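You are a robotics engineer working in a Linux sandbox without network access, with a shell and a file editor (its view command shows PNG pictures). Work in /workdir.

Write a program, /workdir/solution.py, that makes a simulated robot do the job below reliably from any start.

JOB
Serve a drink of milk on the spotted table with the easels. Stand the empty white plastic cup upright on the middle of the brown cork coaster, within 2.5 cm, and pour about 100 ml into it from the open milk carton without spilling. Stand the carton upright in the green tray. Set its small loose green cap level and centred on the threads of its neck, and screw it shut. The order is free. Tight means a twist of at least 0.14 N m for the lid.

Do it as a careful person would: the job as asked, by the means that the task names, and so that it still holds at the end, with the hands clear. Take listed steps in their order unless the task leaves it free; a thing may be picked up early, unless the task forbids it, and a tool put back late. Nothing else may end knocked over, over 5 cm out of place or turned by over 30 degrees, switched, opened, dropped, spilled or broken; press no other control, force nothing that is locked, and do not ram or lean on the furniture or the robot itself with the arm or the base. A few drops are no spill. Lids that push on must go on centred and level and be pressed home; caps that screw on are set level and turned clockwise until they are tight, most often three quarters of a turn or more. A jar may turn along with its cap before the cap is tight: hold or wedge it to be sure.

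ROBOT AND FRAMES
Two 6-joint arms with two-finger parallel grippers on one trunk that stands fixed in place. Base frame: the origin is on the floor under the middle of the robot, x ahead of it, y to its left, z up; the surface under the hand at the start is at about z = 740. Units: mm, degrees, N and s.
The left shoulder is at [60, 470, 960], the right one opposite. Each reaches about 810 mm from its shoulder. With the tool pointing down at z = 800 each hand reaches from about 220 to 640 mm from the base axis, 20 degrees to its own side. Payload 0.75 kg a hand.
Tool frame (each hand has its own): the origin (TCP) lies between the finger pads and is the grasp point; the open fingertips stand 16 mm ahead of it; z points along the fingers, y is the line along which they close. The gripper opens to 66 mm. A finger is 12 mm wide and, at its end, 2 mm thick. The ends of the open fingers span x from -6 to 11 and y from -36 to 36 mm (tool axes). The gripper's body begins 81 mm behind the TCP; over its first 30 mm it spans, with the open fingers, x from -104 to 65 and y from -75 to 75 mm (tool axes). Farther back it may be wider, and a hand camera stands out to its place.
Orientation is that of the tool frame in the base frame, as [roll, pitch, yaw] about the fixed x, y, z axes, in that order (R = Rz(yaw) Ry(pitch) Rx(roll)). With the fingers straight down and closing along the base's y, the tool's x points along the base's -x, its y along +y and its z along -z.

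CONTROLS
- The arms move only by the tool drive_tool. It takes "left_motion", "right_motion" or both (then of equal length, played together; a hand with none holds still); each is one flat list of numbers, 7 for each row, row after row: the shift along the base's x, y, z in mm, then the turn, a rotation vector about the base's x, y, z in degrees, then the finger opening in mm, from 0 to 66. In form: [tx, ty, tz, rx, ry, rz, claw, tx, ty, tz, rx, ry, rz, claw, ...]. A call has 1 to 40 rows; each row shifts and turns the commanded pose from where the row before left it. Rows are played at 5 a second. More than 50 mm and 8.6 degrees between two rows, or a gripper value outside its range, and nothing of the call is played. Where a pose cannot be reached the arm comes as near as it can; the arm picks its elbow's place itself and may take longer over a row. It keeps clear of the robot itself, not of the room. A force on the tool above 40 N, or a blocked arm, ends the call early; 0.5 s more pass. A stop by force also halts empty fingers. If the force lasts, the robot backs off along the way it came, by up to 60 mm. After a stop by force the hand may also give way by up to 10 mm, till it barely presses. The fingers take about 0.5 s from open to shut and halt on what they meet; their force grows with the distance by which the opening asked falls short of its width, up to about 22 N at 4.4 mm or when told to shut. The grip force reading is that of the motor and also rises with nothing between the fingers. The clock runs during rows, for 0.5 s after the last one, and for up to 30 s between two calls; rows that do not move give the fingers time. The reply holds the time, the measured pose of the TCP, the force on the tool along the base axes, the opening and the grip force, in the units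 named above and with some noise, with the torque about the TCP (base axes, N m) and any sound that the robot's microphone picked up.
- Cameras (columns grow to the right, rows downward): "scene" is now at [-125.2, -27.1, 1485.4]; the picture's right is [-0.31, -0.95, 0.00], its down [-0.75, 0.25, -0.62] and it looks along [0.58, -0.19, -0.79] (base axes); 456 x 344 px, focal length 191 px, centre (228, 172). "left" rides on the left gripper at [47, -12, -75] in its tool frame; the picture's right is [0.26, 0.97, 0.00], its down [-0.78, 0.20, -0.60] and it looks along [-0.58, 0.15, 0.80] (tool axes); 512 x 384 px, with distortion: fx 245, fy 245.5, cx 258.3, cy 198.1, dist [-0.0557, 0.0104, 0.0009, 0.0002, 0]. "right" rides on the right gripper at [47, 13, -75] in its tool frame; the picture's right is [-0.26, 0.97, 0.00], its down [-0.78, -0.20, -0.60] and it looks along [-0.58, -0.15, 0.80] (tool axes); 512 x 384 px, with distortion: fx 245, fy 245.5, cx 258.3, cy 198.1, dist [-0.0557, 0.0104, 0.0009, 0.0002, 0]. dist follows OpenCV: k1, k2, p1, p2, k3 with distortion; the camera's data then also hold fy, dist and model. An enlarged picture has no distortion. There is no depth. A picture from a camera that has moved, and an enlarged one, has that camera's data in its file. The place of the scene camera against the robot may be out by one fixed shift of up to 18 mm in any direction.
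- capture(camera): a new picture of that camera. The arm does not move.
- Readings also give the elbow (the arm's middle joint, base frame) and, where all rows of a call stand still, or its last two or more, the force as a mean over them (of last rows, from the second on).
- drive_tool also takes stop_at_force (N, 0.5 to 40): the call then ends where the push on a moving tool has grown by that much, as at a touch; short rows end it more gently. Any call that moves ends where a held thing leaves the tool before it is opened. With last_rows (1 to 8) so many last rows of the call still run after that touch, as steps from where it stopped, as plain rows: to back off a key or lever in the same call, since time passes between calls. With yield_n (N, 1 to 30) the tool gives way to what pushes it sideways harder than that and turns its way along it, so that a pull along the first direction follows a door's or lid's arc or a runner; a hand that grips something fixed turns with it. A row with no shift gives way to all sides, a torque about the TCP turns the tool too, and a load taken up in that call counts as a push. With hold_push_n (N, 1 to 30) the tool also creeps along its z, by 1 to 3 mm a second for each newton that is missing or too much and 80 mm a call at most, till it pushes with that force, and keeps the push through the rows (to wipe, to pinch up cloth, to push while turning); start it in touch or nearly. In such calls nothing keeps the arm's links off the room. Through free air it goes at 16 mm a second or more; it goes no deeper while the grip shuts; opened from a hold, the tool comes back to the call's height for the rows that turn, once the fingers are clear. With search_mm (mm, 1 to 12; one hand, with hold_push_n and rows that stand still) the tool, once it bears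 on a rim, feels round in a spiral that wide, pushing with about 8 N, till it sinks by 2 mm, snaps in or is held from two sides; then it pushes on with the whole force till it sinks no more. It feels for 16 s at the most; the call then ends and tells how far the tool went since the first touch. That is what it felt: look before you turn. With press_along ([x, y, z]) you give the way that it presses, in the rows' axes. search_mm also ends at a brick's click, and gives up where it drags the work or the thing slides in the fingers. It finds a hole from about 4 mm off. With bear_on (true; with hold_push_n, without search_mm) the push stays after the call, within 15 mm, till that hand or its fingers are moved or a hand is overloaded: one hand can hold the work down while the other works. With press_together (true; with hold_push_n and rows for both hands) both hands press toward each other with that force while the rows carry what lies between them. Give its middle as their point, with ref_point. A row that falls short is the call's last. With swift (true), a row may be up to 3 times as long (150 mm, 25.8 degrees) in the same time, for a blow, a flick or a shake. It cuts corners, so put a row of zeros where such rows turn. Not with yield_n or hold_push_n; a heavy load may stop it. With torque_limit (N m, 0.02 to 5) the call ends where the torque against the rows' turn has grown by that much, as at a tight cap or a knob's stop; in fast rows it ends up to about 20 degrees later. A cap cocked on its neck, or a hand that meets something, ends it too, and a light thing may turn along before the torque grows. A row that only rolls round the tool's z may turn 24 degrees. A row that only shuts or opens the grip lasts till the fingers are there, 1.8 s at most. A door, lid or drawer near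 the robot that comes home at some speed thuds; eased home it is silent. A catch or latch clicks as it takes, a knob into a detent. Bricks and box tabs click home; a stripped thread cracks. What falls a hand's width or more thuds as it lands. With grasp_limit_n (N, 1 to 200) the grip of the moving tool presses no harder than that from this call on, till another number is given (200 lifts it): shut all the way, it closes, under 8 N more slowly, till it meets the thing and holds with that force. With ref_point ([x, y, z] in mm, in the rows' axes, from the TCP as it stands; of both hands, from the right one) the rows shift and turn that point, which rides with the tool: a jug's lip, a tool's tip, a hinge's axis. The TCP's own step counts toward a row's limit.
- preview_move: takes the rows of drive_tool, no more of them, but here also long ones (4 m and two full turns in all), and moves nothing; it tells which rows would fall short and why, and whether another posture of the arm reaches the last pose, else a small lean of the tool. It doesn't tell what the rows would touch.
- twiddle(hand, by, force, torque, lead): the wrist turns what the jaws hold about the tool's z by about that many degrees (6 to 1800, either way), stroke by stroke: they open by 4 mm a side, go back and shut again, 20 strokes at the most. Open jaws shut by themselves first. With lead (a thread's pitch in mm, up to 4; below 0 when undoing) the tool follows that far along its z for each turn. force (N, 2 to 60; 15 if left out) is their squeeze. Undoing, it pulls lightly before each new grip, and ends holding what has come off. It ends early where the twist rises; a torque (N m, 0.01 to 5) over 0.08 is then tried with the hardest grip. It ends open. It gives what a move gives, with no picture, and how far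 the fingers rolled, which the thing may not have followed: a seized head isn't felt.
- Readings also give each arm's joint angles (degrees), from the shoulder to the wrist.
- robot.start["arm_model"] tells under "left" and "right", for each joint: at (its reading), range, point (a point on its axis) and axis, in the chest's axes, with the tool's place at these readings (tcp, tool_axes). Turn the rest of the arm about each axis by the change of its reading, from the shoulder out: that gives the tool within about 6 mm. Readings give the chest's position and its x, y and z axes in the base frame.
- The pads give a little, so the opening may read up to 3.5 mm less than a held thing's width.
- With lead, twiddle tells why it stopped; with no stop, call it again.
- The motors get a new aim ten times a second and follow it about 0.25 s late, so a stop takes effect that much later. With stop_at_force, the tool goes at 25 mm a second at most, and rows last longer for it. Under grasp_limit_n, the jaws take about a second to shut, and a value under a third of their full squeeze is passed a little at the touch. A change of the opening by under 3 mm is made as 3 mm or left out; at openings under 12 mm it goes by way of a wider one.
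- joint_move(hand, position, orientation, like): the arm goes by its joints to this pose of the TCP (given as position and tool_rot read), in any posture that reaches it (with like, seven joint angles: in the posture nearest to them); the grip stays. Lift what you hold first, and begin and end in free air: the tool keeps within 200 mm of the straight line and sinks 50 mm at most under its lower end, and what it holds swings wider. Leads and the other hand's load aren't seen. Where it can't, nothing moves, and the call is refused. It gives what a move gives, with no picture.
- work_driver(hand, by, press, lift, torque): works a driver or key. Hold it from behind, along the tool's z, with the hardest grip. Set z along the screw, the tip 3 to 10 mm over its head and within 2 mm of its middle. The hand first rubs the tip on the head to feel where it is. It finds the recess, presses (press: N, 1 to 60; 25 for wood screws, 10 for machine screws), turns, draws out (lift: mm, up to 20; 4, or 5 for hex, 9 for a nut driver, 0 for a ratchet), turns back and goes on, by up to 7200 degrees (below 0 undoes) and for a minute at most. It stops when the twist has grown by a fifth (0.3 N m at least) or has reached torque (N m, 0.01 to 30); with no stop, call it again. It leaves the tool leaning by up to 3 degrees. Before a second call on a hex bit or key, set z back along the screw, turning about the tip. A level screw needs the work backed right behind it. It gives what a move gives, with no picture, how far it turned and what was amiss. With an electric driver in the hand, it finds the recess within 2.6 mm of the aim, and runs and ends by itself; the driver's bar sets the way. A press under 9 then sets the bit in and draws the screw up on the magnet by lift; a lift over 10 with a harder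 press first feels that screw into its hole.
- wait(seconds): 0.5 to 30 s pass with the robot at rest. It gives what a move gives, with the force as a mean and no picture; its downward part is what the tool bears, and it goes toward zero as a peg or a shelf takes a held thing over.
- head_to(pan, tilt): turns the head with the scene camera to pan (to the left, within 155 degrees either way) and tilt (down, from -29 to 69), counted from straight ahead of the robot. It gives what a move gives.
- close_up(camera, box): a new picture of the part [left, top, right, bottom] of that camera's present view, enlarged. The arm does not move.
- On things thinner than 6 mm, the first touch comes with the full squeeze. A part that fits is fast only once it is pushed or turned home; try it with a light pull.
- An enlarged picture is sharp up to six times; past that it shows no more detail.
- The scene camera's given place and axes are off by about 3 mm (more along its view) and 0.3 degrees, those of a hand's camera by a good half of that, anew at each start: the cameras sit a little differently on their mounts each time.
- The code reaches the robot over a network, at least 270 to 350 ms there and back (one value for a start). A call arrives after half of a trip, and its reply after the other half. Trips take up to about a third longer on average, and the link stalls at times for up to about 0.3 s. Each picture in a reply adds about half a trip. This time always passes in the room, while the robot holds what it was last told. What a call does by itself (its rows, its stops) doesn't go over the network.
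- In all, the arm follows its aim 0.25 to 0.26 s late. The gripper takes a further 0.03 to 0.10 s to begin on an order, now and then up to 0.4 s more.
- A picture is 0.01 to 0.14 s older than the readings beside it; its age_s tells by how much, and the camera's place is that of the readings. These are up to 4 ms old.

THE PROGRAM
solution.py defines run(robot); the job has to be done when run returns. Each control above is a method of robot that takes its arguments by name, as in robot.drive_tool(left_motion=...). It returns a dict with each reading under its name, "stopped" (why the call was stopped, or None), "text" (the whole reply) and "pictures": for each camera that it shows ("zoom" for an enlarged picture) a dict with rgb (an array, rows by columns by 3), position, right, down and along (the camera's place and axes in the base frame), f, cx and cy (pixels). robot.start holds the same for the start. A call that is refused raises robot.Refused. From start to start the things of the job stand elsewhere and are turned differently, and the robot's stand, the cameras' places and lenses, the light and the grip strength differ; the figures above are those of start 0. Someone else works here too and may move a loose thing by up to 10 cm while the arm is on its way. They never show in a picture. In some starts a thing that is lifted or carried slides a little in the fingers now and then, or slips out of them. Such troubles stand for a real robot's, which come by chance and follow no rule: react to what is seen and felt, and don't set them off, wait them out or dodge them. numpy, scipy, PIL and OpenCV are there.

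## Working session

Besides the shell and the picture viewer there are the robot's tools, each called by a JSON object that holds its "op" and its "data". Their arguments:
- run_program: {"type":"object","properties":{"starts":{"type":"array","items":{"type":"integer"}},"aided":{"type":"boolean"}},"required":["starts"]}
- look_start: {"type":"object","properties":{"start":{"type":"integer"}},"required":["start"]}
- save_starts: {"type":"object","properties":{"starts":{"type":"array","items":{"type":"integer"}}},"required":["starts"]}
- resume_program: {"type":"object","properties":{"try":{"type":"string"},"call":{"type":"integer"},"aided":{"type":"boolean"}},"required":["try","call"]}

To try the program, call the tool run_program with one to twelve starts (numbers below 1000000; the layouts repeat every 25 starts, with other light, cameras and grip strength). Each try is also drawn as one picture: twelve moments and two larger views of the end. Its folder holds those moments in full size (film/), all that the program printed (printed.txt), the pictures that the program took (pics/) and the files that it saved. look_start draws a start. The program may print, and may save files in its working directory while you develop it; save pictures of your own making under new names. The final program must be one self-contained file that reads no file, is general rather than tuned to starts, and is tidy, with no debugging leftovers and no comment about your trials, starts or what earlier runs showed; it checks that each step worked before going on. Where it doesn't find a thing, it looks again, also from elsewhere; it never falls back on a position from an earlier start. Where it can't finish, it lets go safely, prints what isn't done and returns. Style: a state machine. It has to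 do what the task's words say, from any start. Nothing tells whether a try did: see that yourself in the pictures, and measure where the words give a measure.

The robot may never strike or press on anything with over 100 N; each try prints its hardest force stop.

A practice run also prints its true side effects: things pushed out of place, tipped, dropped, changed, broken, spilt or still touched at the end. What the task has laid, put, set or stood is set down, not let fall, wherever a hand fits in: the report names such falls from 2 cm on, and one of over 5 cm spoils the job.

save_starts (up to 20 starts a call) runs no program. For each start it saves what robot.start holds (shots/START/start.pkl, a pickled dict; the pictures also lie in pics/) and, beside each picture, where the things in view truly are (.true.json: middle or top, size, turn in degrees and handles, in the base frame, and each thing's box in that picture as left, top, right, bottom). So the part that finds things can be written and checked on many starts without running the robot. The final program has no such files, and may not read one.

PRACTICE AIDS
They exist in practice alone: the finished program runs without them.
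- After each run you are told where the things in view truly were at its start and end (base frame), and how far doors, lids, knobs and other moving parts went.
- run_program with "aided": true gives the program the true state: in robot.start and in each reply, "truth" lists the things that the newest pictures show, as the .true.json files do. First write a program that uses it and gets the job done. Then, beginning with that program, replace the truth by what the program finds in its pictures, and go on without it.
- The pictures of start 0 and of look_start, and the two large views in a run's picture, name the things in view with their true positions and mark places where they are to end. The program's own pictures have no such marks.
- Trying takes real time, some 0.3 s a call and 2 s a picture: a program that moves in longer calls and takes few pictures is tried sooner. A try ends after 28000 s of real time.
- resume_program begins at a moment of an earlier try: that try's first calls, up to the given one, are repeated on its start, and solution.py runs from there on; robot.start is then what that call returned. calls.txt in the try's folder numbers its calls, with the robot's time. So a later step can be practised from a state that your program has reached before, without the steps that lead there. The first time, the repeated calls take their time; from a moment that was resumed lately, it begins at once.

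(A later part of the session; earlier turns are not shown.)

View /workdir/view/a.png

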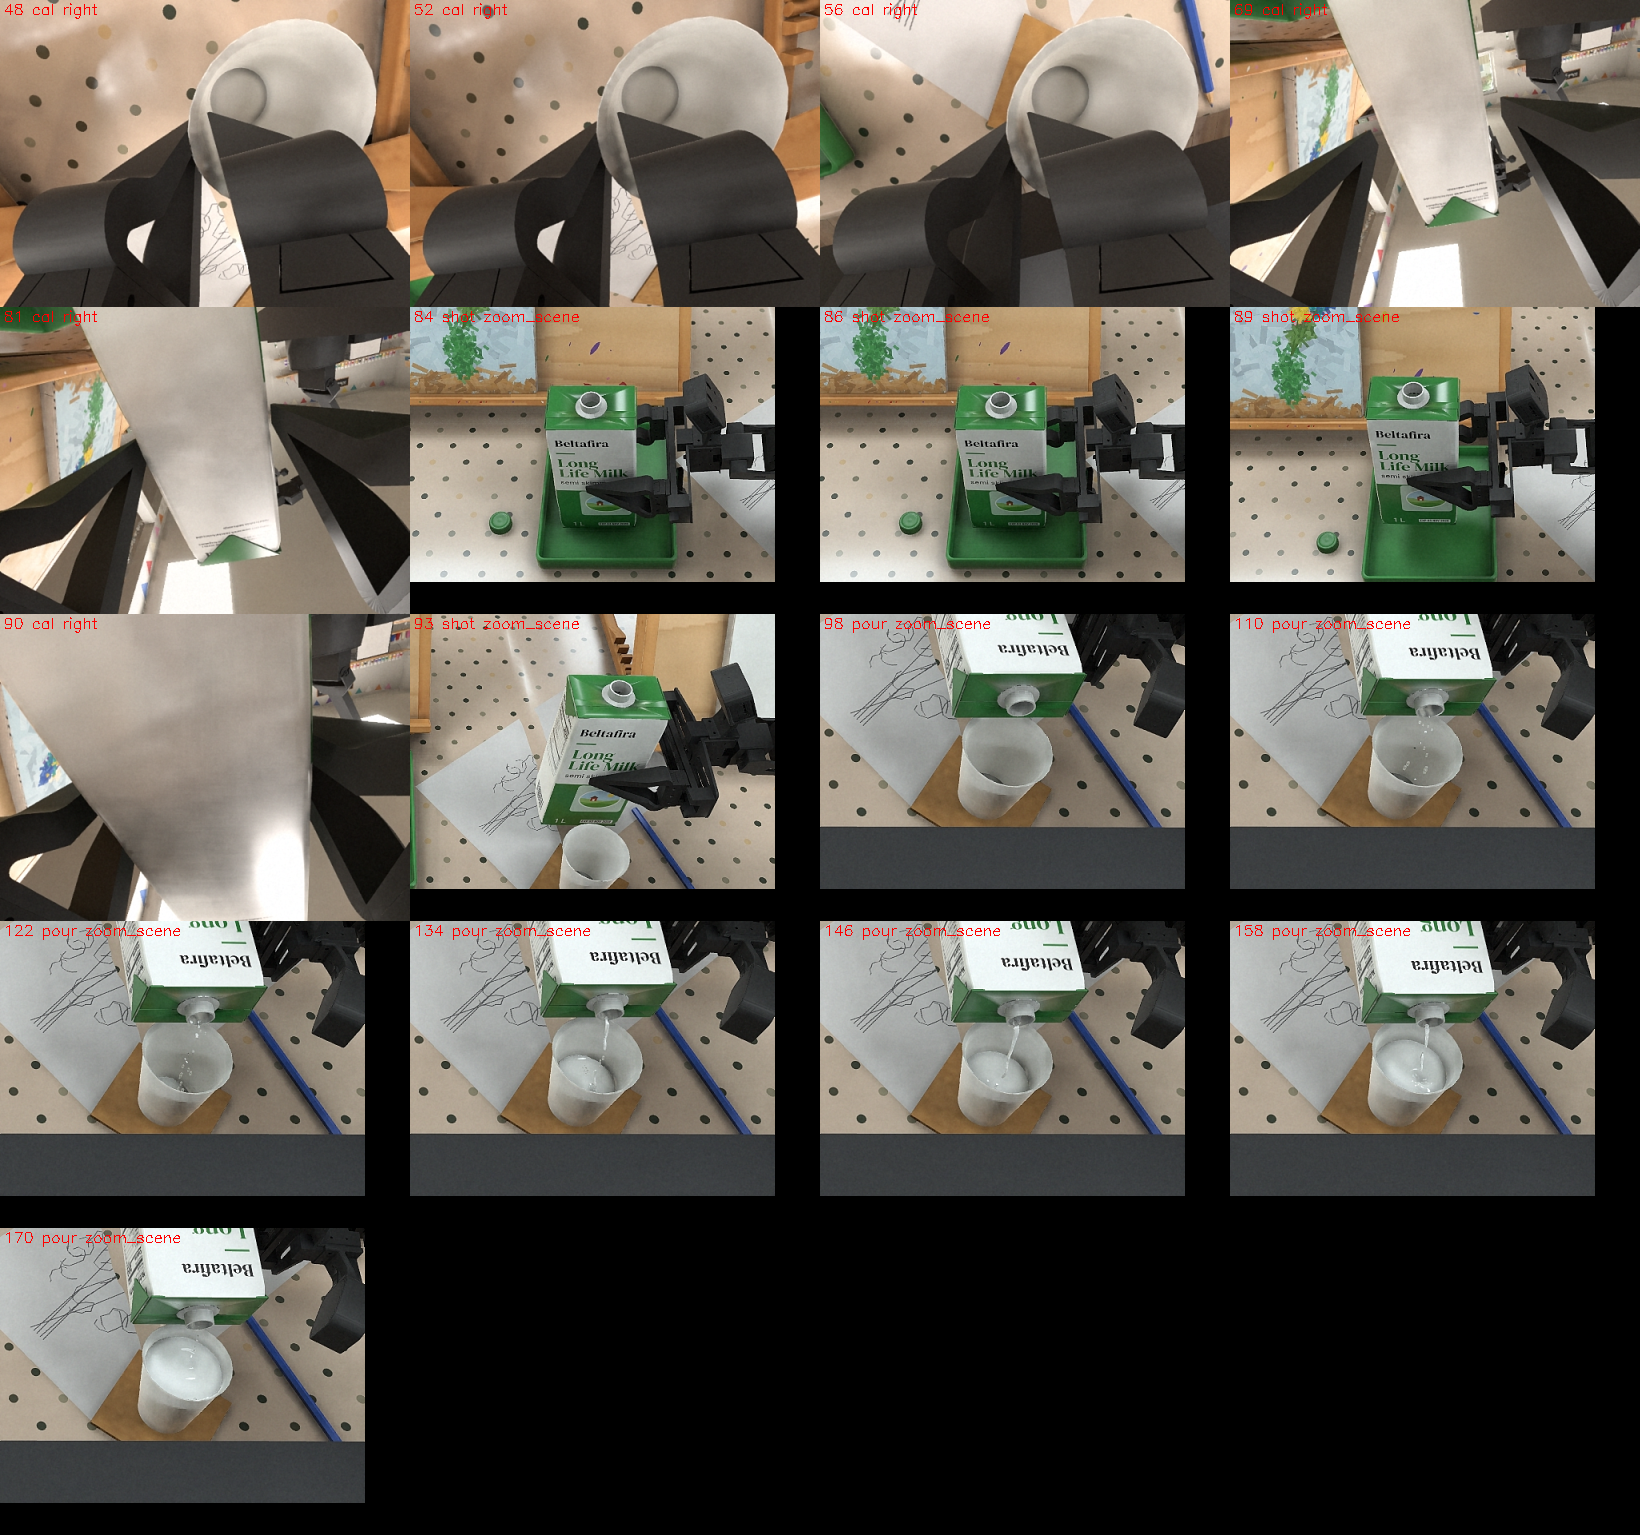

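```bash
cd /workdir && wc -l src/*.py exp/dev.py && cat src/10_geometry.py src/20_cameras.py
```

```text
  134 src/10_geometry.py
  189 src/20_cameras.py
  218 src/25_things.py
  292 src/30_arm.py
  129 src/40_room.py
   48 src/45_milk.py
  207 src/50_plan.py
  195 src/60_skills.py
  304 src/70_job.py
   98 exp/dev.py
 1814 total
"""Serves a drink of milk: cup onto the coaster, 100 ml poured, carton into the tray, cap screwed on.

Units are mm, degrees and s. All places are kept in one table frame, which is tied to the
spots of the tablecloth: every picture that shows spots gives its camera's true pose, and
so corrects the arms' readings.
"""
import copy
from collections import Counter, namedtuple
from itertools import islice, product

import cv2
import numpy as np
from scipy import ndimage
from scipy.optimize import least_squares
from scipy.spatial.transform import Rotation

TABLE = 740.0
UP = np.array([0.0, 0.0, 1.0])


class Trouble(Exception):
    """A step did not work; it may be tried again."""


class Stopped(Trouble):
    """The robot ended a move early."""


# ---------------------------------------------------------------- geometry

def turn(vector):
    return Rotation.from_rotvec(np.radians(vector)).as_matrix()


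def turn_of(matrix):
    return np.degrees(Rotation.from_matrix(matrix).as_rotvec())


def about_z(angle):
    c, s = np.cos(np.radians(angle)), np.sin(np.radians(angle))
    return np.array([[c, -s, 0.0], [s, c, 0.0], [0.0, 0.0, 1.0]])


def about_y(angle):
    c, s = np.cos(np.radians(angle)), np.sin(np.radians(angle))
    return np.array([[c, 0.0, s], [0.0, 1.0, 0.0], [-s, 0.0, c]])


def wrap(angle, period=360.0):
    return (angle + period / 2) % period - period / 2


def length(vector):
    return np.linalg.norm(vector, axis=-1)


def unit(vector):
    return vector / length(vector)[..., None]


def heading_of(vector):
    return np.degrees(np.arctan2(vector[1], vector[0]))


def circle(radius, z=0.0, count=48):
    angles = np.arange(count) * 2 * np.pi / count
    return np.c_[radius * np.cos(angles), radius * np.sin(angles), np.full(count, z)]


def rectangle(half_x, half_y, z=0.0):
    return np.array([[half_x, half_y, z], [-half_x, half_y, z], [-half_x, -half_y, z], [half_x, -half_y, z]])


class Pose:
    """A place and an orientation; `a @ b` chains poses, `a.apply(x)` maps points."""

    def __init__(self, p=(0.0, 0.0, 0.0), R=np.eye(3)):
        self.p, self.R = np.array(p, float), np.array(R, float)

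    def __matmul__(self, other):
        return Pose(self.apply(other.p), self.R @ other.R)

    def apply(self, points):
        return np.asarray(points, float) @ self.R.T + self.p

    def local(self, points):
        return (np.asarray(points, float) - self.p) @ self.R

    def inverse(self):
        return Pose(-self.p @ self.R, self.R.T)

    def shifted(self, shift):
        return Pose(self.p + shift, self.R)

    def ahead(self, distance):
        return self.shifted(distance * self.R[:, 2])

    def turned(self, vector, centre=None):
        centre = self.p if centre is None else centre
        R = turn(vector)
        return Pose(centre + R @ (self.p - centre), R @ self.R)

    def towards(self, other, part):
        return Pose(self.p + part * (other.p - self.p), turn(part * turn_of(other.R @ self.R.T)) @ self.R)

    def gap(self, other):
        """Shift and turn that lead to the other pose."""
        return np.r_[other.p - self.p, turn_of(other.R @ self.R.T)]

    def at_height(self, z):
        return Pose((*self.p[:2], z), self.R)

    def upright(self):
        """The same place, with the z axis stood up by the shortest turn."""
        axis = np.cross(self.R[:, 2], UP)
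        return self.turned(axis * self.tilt / max(length(axis), 1e-9))

    @property
    def yaw(self):
        return heading_of(self.R[:, 0])

    @property
    def tilt(self):
        return np.degrees(np.arccos(np.clip(self.R[2, 2], -1, 1)))


def standing(x, y, z, yaw=0.0):
    return Pose((x, y, z), about_z(yaw))


def aimed(point, heading, pitch, flipped=False):
    """Tool pose pointing along `heading`, `pitch` below the level; flipped has the camera on top."""
    return Pose(point, about_z(heading) @ about_y(90 + pitch) @ about_z(180 * flipped))


# ---------------------------------------------------------------- cameras and the cloth

class View:
    """A picture with its camera model."""

    def __init__(self, picture):
        self.rgb = np.ascontiguousarray(picture["rgb"], np.uint8)
        u, _, v = np.linalg.svd(np.array([picture["right"], picture["down"], picture["along"]], float).T)
        self.pose = Pose(picture["position"], u @ v)
        self.focal = np.array([picture["f"], picture.get("fy", picture["f"])], float)
        self.centre = np.array([picture["cx"], picture["cy"]], float) - 0.5
        self.dist = np.array(picture["dist"], float) if "dist" in picture else None
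        self.size = np.array(self.rgb.shape[1::-1])

    def placed(self, pose):
        view = copy.copy(self)
        view.pose = pose
        return view

    def project(self, points):
        d = self.pose.local(points)
        depth = np.maximum(d[..., 2], 1e-3)
        x, y = d[..., 0] / depth, d[..., 1] / depth
        if self.dist is not None:
            k1, k2, p1, p2, k3 = self.dist
            r2 = np.minimum(x * x + y * y, 3.0)
            gain = 1 + r2 * (k1 + r2 * (k2 + r2 * k3))
            skew_x, skew_y = np.clip(x, -2, 2), np.clip(y, -2, 2)
            x, y = (x * gain + 2 * p1 * skew_x * skew_y + p2 * (r2 + 2 * skew_x ** 2),
                    y * gain + 2 * p2 * skew_x * skew_y + p1 * (r2 + 2 * skew_y ** 2))
        return np.clip(np.stack([x, y], -1) * self.focal + self.centre, -2e4, 2e4)

    def rays(self, pixels):
        flat = (np.asarray(pixels, float) - self.centre) / self.focal
        if self.dist is not None:
            flat = cv2.undistortPoints(flat.reshape(-1, 1, 2), np.eye(3), self.dist).reshape(flat.shape)
        return unit(np.concatenate([flat, np.ones(flat.shape[:-1] + (1,))], -1) @ self.pose.R.T)

    def on_level(self, pixels, z):
        rays = self.rays(pixels)
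        return self.pose.p + rays * ((z - self.pose.p[2]) / rays[..., 2])[..., None]

    def shows(self, pixels, margin=1):
        return np.all((pixels >= margin) & (pixels <= self.size - 1 - margin), -1)

    def box(self, point, radius):
        """The part of the picture, in its own shape, that holds a ball round the point."""
        depth = max(self.pose.local(point)[2], radius)
        half = self.size / 2 * np.clip(2 * radius * self.focal[0] / depth / self.size[1], 1 / 6, 1)
        middle = np.clip(self.project(point), half, self.size - half)
        return [int(round(x)) for x in (*(middle - half), *(middle + half))]

    def sample(self, pixels):
        grid = np.asarray(pixels, np.float32)
        return cv2.remap(self.rgb.astype(np.float32), grid[..., 0], grid[..., 1], cv2.INTER_LINEAR,
                         borderMode=cv2.BORDER_REPLICATE)

    def from_above(self, low, high, z, step):
        """The level z as a map: colours, the points they belong to, and where the picture covers it."""
        x, y = np.meshgrid(np.arange(low[0], high[0], step), np.arange(low[1], high[1], step), indexing="ij")
        points = np.stack([x, y, np.full(x.shape, float(z))], -1)
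        pixels = self.project(points)
        return self.sample(pixels), points, self.shows(pixels)


def disc(radius):
    return cv2.getStructuringElement(cv2.MORPH_ELLIPSE, (2 * radius + 1, 2 * radius + 1))


class Cloth:
    """The tablecloth's lattice of spots. The spots' differing shades tell one from the other."""

    CELL = 43.7 * np.array([[0.0, 1.0], [0.6, 0.5]])
    INDEX = np.linalg.inv(CELL)

    def __init__(self):
        self.origin = None
        self.known = []

    @staticmethod
    def spots(view):
        """Rays to the spots in a picture."""
        step = 1.25
        colour, points, covered = view.from_above((100, -800), (900, 800), TABLE, step)
        colour = cv2.GaussianBlur(colour, (0, 0), 0.8)
        red = colour[..., 0]
        dark = 1 - red / np.maximum(cv2.morphologyEx(red, cv2.MORPH_CLOSE, disc(7)), 1)
        _, _, stats, centres = cv2.connectedComponentsWithStats(((dark > 0.15) & covered).astype(np.uint8))
        rows, cols = np.mgrid[-9:10, -9:10]
        radius = np.hypot(rows, cols)
        ring, core = (radius > 6.5) & (radius < 9), radius < 6.5
        found = []
        for stat, centre in zip(stats[1:], centres[1:]):
            col, row = np.round(centre).astype(int)
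            patch = np.s_[row - 9:row + 10, col - 9:col + 10]
            if not 12 < stat[4] < 130 or max(stat[2:4]) > 17 or min(row, col) < 9:
                continue
            if covered[patch].shape != ring.shape or not covered[patch][ring].all():
                continue
            around = colour[patch][ring]
            r, g, b = around.mean(0)
            if around[:, 0].min() < 0.72 * r or r < 55 or b < 0.6 * r or g > 1.1 * r:
                continue
            depth = dark[patch] * core
            weight = np.maximum(depth - 0.4 * depth.max(), 0)
            found.append(points[row, col] + step * np.array([(weight * rows).sum(), (weight * cols).sum(), 0]) / weight.sum())
        return unit(np.reshape(found, (-1, 3)) - view.pose.p)

    @classmethod
    def nearest(cls, points):
        """Indices of the lattice nodes nearest to points."""
        corners = np.floor(points @ cls.INDEX)[:, None] + np.array([[0, 0], [0, 1], [1, 0], [1, 1]])
        best = np.argmin(length(corners @ cls.CELL - points[:, None]), 1)
        return corners[np.arange(len(points)), best]

    @classmethod
    def fit(cls, rays, height, doubt):
        """Turn, place (up to a lattice step) and height of a camera, and how well they are known."""
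        def ground(x):
            d = rays @ turn(x[3:]).T
            return x[:2] - d[:, :2] / d[:, 2:] * x[2]

        angles = np.linspace(-doubt, doubt, 2 * int(max(doubt, 2.5) + 0.5) + 1)
        turns = np.stack(np.meshgrid(angles, angles, angles), -1).reshape(-1, 3)
        d = np.einsum("nij,kj->nki", turn(turns), rays)
        phase = -d[..., :2] / d[..., 2:] @ (2 * np.pi * np.c_[cls.INDEX, cls.INDEX.sum(1)])
        guesses = []
        for h in height + height * np.linspace(-0.036, 0.036, 7):
            waves = np.exp(1j * (phase * h).astype(np.float32)).sum(1)
            strength = np.abs(waves).sum(1)
            for i in np.argsort(-strength)[:2]:
                guesses.append((strength[i], np.r_[-np.angle(waves[i, :2]) / (2 * np.pi) @ cls.CELL, h, turns[i]]))
        best = None
        for _, x in sorted(guesses, key=lambda guess: -guess[0])[:4]:
            for scale in (3.0, 1.5, 0.7, 0.4):
                nodes = cls.nearest(ground(x))
                result = least_squares(lambda x: (ground(x) - nodes @ cls.CELL).ravel(), x,
                                       loss="cauchy", f_scale=scale, max_nfev=15)
                x = result.x
            miss = length(result.fun.reshape(-1, 2))
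            score = np.exp(-miss ** 2 / 2).sum()
            if best is None or score > best[0]:
                spread = 0.2 * np.linalg.inv(result.jac.T @ result.jac + 1e-6 * np.eye(6))
                best = score, x, spread, np.sum(miss < 1.2)
        return best[1:]

    def shades(self, view):
        """Brightness of each spot against the cloth round it; nan where it is hidden."""
        nodes = self.origin + np.mgrid[-35:20, 0:36].reshape(2, -1).T @ self.CELL
        pixels = view.project(np.c_[nodes, np.full(len(nodes), TABLE)][:, None] + np.r_[[[0, 0, 0]], circle(10, 0, 8)])
        red = view.sample(pixels)[..., 0]
        around = red[:, 1:].mean(1)
        plain = view.shows(pixels).all(1) & (red[:, 1:].min(1) > 0.8 * around) & (around > 70)
        return np.where(plain, red[:, 0] / np.maximum(around, 1), np.nan)

    def likeness(self, views, camera):
        total = 0.0
        for seen in (self.shades(view.placed(camera)) for view in views):
            for known in self.known:
                both = np.isfinite(seen + known)
                if both.sum() > 10:
                    total += np.corrcoef(seen[both], known[both])[0, 1] * both.sum() / 10
        return total

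    def locate(self, views, doubt, reach):
        """True pose and covariance of the camera that took the views, or None if the spots don't tell.

        The views' own pose may be out by `doubt` degrees and by `reach` mm. The first camera fixes the frame.
        """
        guess = views[0].pose
        rays = np.concatenate([self.spots(view) for view in views])
        if len(rays) < 10:
            return None
        x, spread, agreeing = self.fit(rays, guess.p[2] - TABLE, doubt)
        if agreeing < max(10, 0.35 * len(rays)) or length(x[3:]) > 2 * doubt + 1:
            return None
        R = turn(x[3:]) @ guess.R
        if self.origin is None:
            self.origin = guess.p[:2] - x[:2]
            self.known = [self.shades(view.placed(Pose((*guess.p[:2], TABLE + x[2]), R))) for view in views]
        steps = self.nearest((guess.p[:2] - self.origin - x[:2])[None]) + np.mgrid[-2:3, -2:3].reshape(2, -1).T
        cameras = [Pose((*place, TABLE + x[2]), R) for place in self.origin + x[:2] + steps @ self.CELL
                   if length(place - guess.p[:2]) < reach]
        if len(cameras) > 1:
            scores = [self.likeness(views, camera) - (2 * length((camera.p - guess.p)[:2]) / reach) ** 2 / 2 for camera in cameras]
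            second, best = np.argsort(scores)[-2:]
            cameras = [cameras[best]] if scores[best] - scores[second] > 1.5 else []
        return (cameras[0], spread) if cameras else None
```

```bash
cd /workdir && cat src/30_arm.py
```

```text
# ---------------------------------------------------------------- arms

class Chain:
    """Kinematics of one arm: waist, shoulder, elbow, forearm roll, wrist pitch, wrist roll."""

    def __init__(self, model, chest):
        points = np.array(model["point"], float)
        self.shoulder = points[1] + chest
        self.sense = np.sign(model["axis"][0][2])
        self.upper = length(points[3] - points[1])
        self.fore = length(points[5] - points[3])
        self.hand = length(model["tcp"] - points[5])
        upper = (points[3] - points[1]) @ about_z(self.sense * model["at"][0])
        self.crook = np.degrees(np.arctan2(upper[0], upper[2])) - model["at"][1]
        self.low, self.high = np.delete(np.array(model["range"], float), 2, 0).T

    def frames(self, q):
        """Elbow, wrist and tool pose."""
        waist = about_z(self.sense * q[0])
        elbow = self.shoulder + self.upper * waist @ about_y(q[1] + self.crook)[:, 2]
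        fore = waist @ about_y(q[1] + q[2])
        wrist = elbow + self.fore * fore[:, 2]
        R = fore @ about_z(self.sense * q[3]) @ about_y(q[4]) @ about_z(self.sense * q[5])
        return elbow, wrist, Pose(wrist + self.hand * R[:, 2], R)

    def tool(self, q):
        return self.frames(q)[2]

    def postures(self, pose):
        """The elbow-up joint angles for a tool pose, with the wrist either way round."""
        wrist = pose.p - self.hand * pose.R[:, 2] - self.shoulder
        span = length(wrist)
        if not abs(self.upper - self.fore) < span < self.upper + self.fore:
            return []
        lean = np.degrees(np.arctan2(length(wrist[:2]), wrist[2]))
        upper = lean - np.degrees(np.arccos((self.upper ** 2 + span ** 2 - self.fore ** 2) / (2 * self.upper * span)))
        fore = lean + np.degrees(np.arccos((self.fore ** 2 + span ** 2 - self.upper ** 2) / (2 * self.fore * span)))
        waist = heading_of(wrist)
        M = (about_z(waist) @ about_y(fore)).T @ pose.R
        pitch = np.degrees(np.arccos(np.clip(M[2, 2], -1, 1)))
        roll, spin = heading_of(M[:, 2]), heading_of((-M[2, 0], M[2, 1]))
        arm = [self.sense * waist, upper - self.crook, fore - upper + self.crook]
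        return [np.array(arm + [wrap(self.sense * (roll + flip)), sign * pitch, wrap(self.sense * (spin + flip))])
                for flip, sign in ((0, 1), (180, -1))]

    def solve(self, pose, near):
        options = [near + wrap(q - near) for q in self.postures(pose)]
        return min(options, key=lambda q: np.abs(q - near).sum()) if options else None


class Arm:
    """One arm, moved in true table coordinates.

    `error` holds what the readings lack (six joint offsets and a shift of the base), and is
    filtered from the cloth as the hand's camera sees it. `slack` and `PLAY` describe how far
    each soft joint trails its command, so that commands can lead by as much.
    """

    PLAY = np.array([0.2, 1.05, 0.5, 0.2, 0.25, 0.2])
    MARGIN = np.array([5.0, 5.0, 30.0, 5.0, 5.0, 5.0])
    FINGER = np.array([[3, 2, 11, 5], [2, 5, 0, 9], [0, 9, -18, 15], [-12, 14, -42, 17], [12, 14, -42, 17]], float)
    BODY = np.array([[x, y, -88, 22] for x in (-10, 10) for y in (-57, -28, 0, 28, 57)]
                    + [[52, -10, -84, 15], [52, 10, -84, 15], [35, 0, -98, 16], [-48, 0, -122, 18], [-72, 0, -116, 26],
                       [-91, 0, -112, 26], [0, 0, -128, 40], [0, 0, -165, 42], [0, 0, -200, 45]], float)

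    def __init__(self, robot, side):
        self.robot, self.side = robot, side
        self.chain = Chain(robot.start["arm_model"][side], np.array(robot.start["chest position"], float))
        self.error = np.zeros(9)
        self.spread = np.diag(np.array([1.1, 0.5, 0.6, 2.2, 1.6, 2.5, 15.0, 15.0, 3.0]) ** 2)
        self.slack = self.unloaded_slack = self.lead = np.zeros(6)
        self.read(robot.start)
        self.command = self.read_pose
        view = View(robot.start["pictures"][side])
        self.mount = self.given_mount = self.read_pose.inverse() @ view.pose
        fingers, share = FINGERS.fit(Pose(), [view.placed(self.mount)], (3, 3, 3, 0, 0, 0), (5, 3, 2, 1, 1))
        if share > 0.4:
            self.mount = self.mount.shifted(-fingers.p)
        self.sighted_at = None
        self.claw = 66.0
        self.load = self.exit = None

    def read(self, reply):
        side = self.side
        self.read_pose = Pose(reply[side + "_position"],
                              Rotation.from_euler("xyz", reply[side + "_tool_rot"], degrees=True).as_matrix())
        coarse = np.delete(np.array(reply[side + "_joint angles"], float), 2)
        fine = self.chain.solve(self.read_pose, coarse)
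        self.read_q = coarse if fine is None else np.clip(fine, coarse - 0.06, coarse + 0.06)
        self.opening = reply[side + "_opening"]
        self.twist = -np.dot(reply[side + "_ft_torque"], self.read_pose.R[:, 2])
        self.time = reply["t"]

    @property
    def q(self):
        return self.read_q + self.error[:6]

    @property
    def pose(self):
        return self.tool(self.q)

    @property
    def carried(self):
        return self.pose @ self.load.hold.inverse()

    def tool(self, q):
        return self.chain.tool(q).shifted(self.error[6:])

    def sag(self, q):
        """By how much the command has to lead each joint against the arm's weight."""
        elbow, _, tool = self.chain.frames(q)
        outward = about_z(self.chain.sense * q[0])[:, 0]
        return self.slack + [0, -0.0028 * (tool.p - self.chain.shoulder) @ outward, -0.0012 * (tool.p - elbow) @ outward, 0, 0, 0]

    def balls(self, q, opening):
        """The arm as balls (x, y, z, radius): the fingers' come first."""
        elbow, wrist, tool = self.chain.frames(q)
        hand = np.r_[self.FINGER + (0, opening / 2, 0, 0), (self.FINGER + (0, opening / 2, 0, 0)) * (1, -1, 1, 1), self.BODY]
        parts = np.linspace(0, 0.85, 6)[:, None]
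        links = np.r_[elbow + parts * (wrist - elbow), elbow + parts[1:4] * (self.chain.shoulder - elbow)]
        return np.c_[np.r_[tool.apply(hand[:, :3]), links] + self.error[6:], np.r_[hand[:, 3], [40.0] * len(links)]]

    def ease(self, path):
        """How many degrees the postures stay from the joints' limits and from a straight wrist."""
        path = np.atleast_2d(path)
        return min((path - self.chain.low - self.MARGIN).min(), (self.chain.high - 5 - path).min(), abs(path[:, 4]).min() - 8)

    def postures(self, pose):
        return [q for q in self.chain.postures(pose.shifted(-self.error[6:])) if self.ease(q) > 0]

    def line(self, q, *poses, step=12.0):
        """Joint path from q along straight lines through the poses; None if the arm can't follow."""
        path = [q]
        for goal in poses:
            start = self.tool(path[-1])
            gap = start.gap(goal)
            count = int(max(length(gap[:3]) / step, length(gap[3:]) / (step / 3))) + 1
            for part in np.arange(1, count + 1) / count:
                q = self.chain.solve(start.towards(goal, part).shifted(-self.error[6:]), path[-1])
                if q is None or self.ease(q) < -3 or np.abs(q - path[-1]).max() > 1.6 * step:
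                    return None
                path.append(q)
        return path

    # ---- sight

    def view(self, picture):
        """A hand picture, placed by the corrected readings."""
        view = View(picture)
        fresh = self.chain.solve(view.pose @ self.given_mount.inverse(), self.read_q)
        if fresh is not None and np.abs(fresh - self.read_q).max() < 1.0:
            self.read_q = fresh
        return view.placed(self.pose @ self.mount)

    def sight(self, picture, cloth):
        """Corrects the readings by the cloth in a picture of the hand's camera; tells whether it could."""
        located = cloth.locate([self.view(picture)], *((6.0, 50.0) if self.sighted_at is None else (1.5, 14.0)))
        return located is not None and self.correct(*located)

    def correct(self, camera, spread):
        """Takes in the camera's true pose, unless it is far from what the readings allow."""
        known = self.spread
        if self.sighted_at is not None:
            moved = min(1.0, 0.15 + np.abs(self.read_q - self.sighted_at).max() / 25)
            known = known + np.diag((moved * np.array([0.2, 0.15, 0.15, 0.1, 0.15, 0.1, 0.8, 0.8, 0.8])) ** 2)
        before, H = self.error, np.zeros((6, 9))
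        for _ in range(3):
            seen = self.pose @ self.mount
            H[:3, 6:] = np.eye(3)
            for i in range(6):
                H[:, i] = seen.gap(self.tool(self.q + 0.1 * np.eye(6)[i]) @ self.mount) / 0.1
            weight = np.linalg.inv(H @ known @ H.T + spread + np.diag([0.03] * 3 + [0.003] * 3))
            miss = seen.gap(camera) + H @ (self.error - before)
            self.error = before + known @ H.T @ weight @ miss
        if miss @ weight @ miss > 60:
            self.error = before
            return False
        self.spread = known - known @ H.T @ weight @ H @ known
        self.sighted_at = self.read_q
        return True

    def align(self, shift):
        """Corrects the readings by a shift that a known thing shows."""
        self.error = self.error + np.r_[np.zeros(6), shift]
        self.spread[6:, 6:] += np.outer(shift, shift)

    # ---- motion

    def play_rows(self, rows, **options):
        reply = self.robot.drive_tool(**{self.side + "_motion": [float(x) for row in rows for x in row]}, **options)
        return self.take_reply(reply)

    def take_reply(self, reply):
        """After a stop, the robot's own aim is where the tool stands."""
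        self.read(reply)
        if reply["stopped"]:
            self.command, self.lead = self.read_pose, np.zeros(6)
            raise Stopped(reply["stopped"])

    def drive(self, joints, sharp=6.0, free=True):
        """Plays one row for each set of true joint angles, leading each joint through its friction.

        In free air the lead is dropped at the end, lest the joints creep on, and what they fall short by is learned.
        """
        aims, last, lead = [], self.q, self.lead
        for q in joints:
            lead = np.clip(lead + sharp * (q - last), -self.PLAY, self.PLAY)
            aims.append(q - self.error[:6] + self.sag(q) + lead)
            last = q
        aims += [aims[-1]] * 2 + [aims[-1] - lead] * free
        poses = [self.command] + [self.chain.tool(aim) for aim in aims]
        rows = []
        for a, b in zip(poses, poses[1:]):
            step = a.gap(b)
            count = int(max(length(step[:3]) / 48, length(step[3:]) / 8.4)) + 1
            rows += [[*step / count, self.claw]] * count
        for first in range(0, len(rows), 40):
            self.play_rows(rows[first:first + 40])
        self.command, self.lead = poses[-1], lead * (not free)
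        if free and np.abs(last - self.q).max() > 6:
            raise Trouble("the arm has not got to where it was sent")
        if free:
            short = (last - self.q) * (np.abs(lead) > 0.9 * self.PLAY)
            self.slack = np.clip(self.slack + short - 0.5 * np.clip(short, -0.5, 0.5), -3, 3)
            self.unloaded_slack = self.unloaded_slack if self.load else self.slack

    def jump(self, q):
        """Goes by the joints to a posture in free air."""
        aim = q - self.error[:6] + self.sag(q)
        pose = self.chain.tool(aim)
        self.take_reply(self.robot.joint_move(
            hand=self.side, position=pose.p.tolist(), like=np.insert(aim, 2, 0.0).tolist(),
            orientation=Rotation.from_matrix(pose.R).as_euler("xyz", degrees=True).tolist()))
        self.command, self.lead = pose, np.zeros(6)

    def follow(self, path, speed=1.0, free=True):
        """Follows a joint path, starting and ending gently. Speed 1 is about 150 mm/s."""
        path = np.array([self.q, *path[1:]])
        poses = [self.tool(q) for q in path]
        gaps = np.array([a.gap(b) for a, b in zip(poses, poses[1:])])
        cost = np.max([length(gaps[:, :3]) / 30, length(gaps[:, 3:]) / 6, np.abs(np.diff(path, axis=0)).max(1) / 9], 0)
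        along = np.r_[0, np.cumsum(cost / speed + 1e-6)]
        legs = np.linspace(0, along[-1], int(along[-1] / 30) + 2)
        for start, end in zip(legs, legs[1:]):
            count = int(end - start + min(5, 3 * np.sqrt(end - start))) + 1
            pace = np.minimum(np.minimum(np.arange(count), np.arange(count)[::-1]) + 1, 5)
            times = start + (end - start) * np.cumsum(pace) / pace.sum()
            self.drive(np.transpose([np.interp(times, along, joint) for joint in path.T]), free=free)

    def go(self, *poses, speed=1.0, within=None, free=True):
        """Takes the tool along straight lines through the poses."""
        path = self.line(self.q, *poses)
        if path is None:
            raise Trouble("the arm can't follow that way")
        self.follow(path, speed, free)
        if within:
            self.settle(poses[-1], within)

    def settle(self, goal, within, tries=6):
        """Nudges the joints through their friction until the tool stands at the goal."""
        for attempt in range(tries):
            gap = self.pose.gap(goal)
            q = self.chain.solve(goal.shifted(-self.error[6:]), self.q)
            if q is None or max(length(gap[:3]), length(gap[3:])) < within * (1 + 0.1 * attempt):
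                return
            self.drive([np.where(np.abs(q - self.q) > (0.06, 0.06, 0.08, 0.15, 0.15, 0.4), q, self.q)], sharp=1e3)

    def relax(self):
        """Takes the command back to where the tool stands, so that it neither bears nor presses."""
        self.lead, self.slack = np.zeros(6), self.unloaded_slack
        self.drive([self.q], free=False)

    def lower(self, distance, beyond):
        """Goes down until the hand or its load bears on something; tells whether it does."""
        start = self.pose
        for depth in distance + beyond * np.arange(1, 4):
            self.go(start.shifted(-depth * UP), speed=0.25, free=False)
            if depth - (start.p[2] - self.pose.p[2]) > 0.6 * beyond:
                return True
        return False

    def roll(self, angle):
        """Turns the tool about its own axis, and nothing else."""
        count = int(abs(angle) / 8) + 1
        step = self.command.R[:, 2] * angle / count
        self.play_rows([[0, 0, 0, *step, self.claw]] * count + [[0] * 6 + [self.claw]] * 2)
        self.command = self.command.turned(count * step)

    def grip(self, opening, force=200):
        self.claw = opening
        self.play_rows([[0] * 6 + [opening]] * 3, grasp_limit_n=force)
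```

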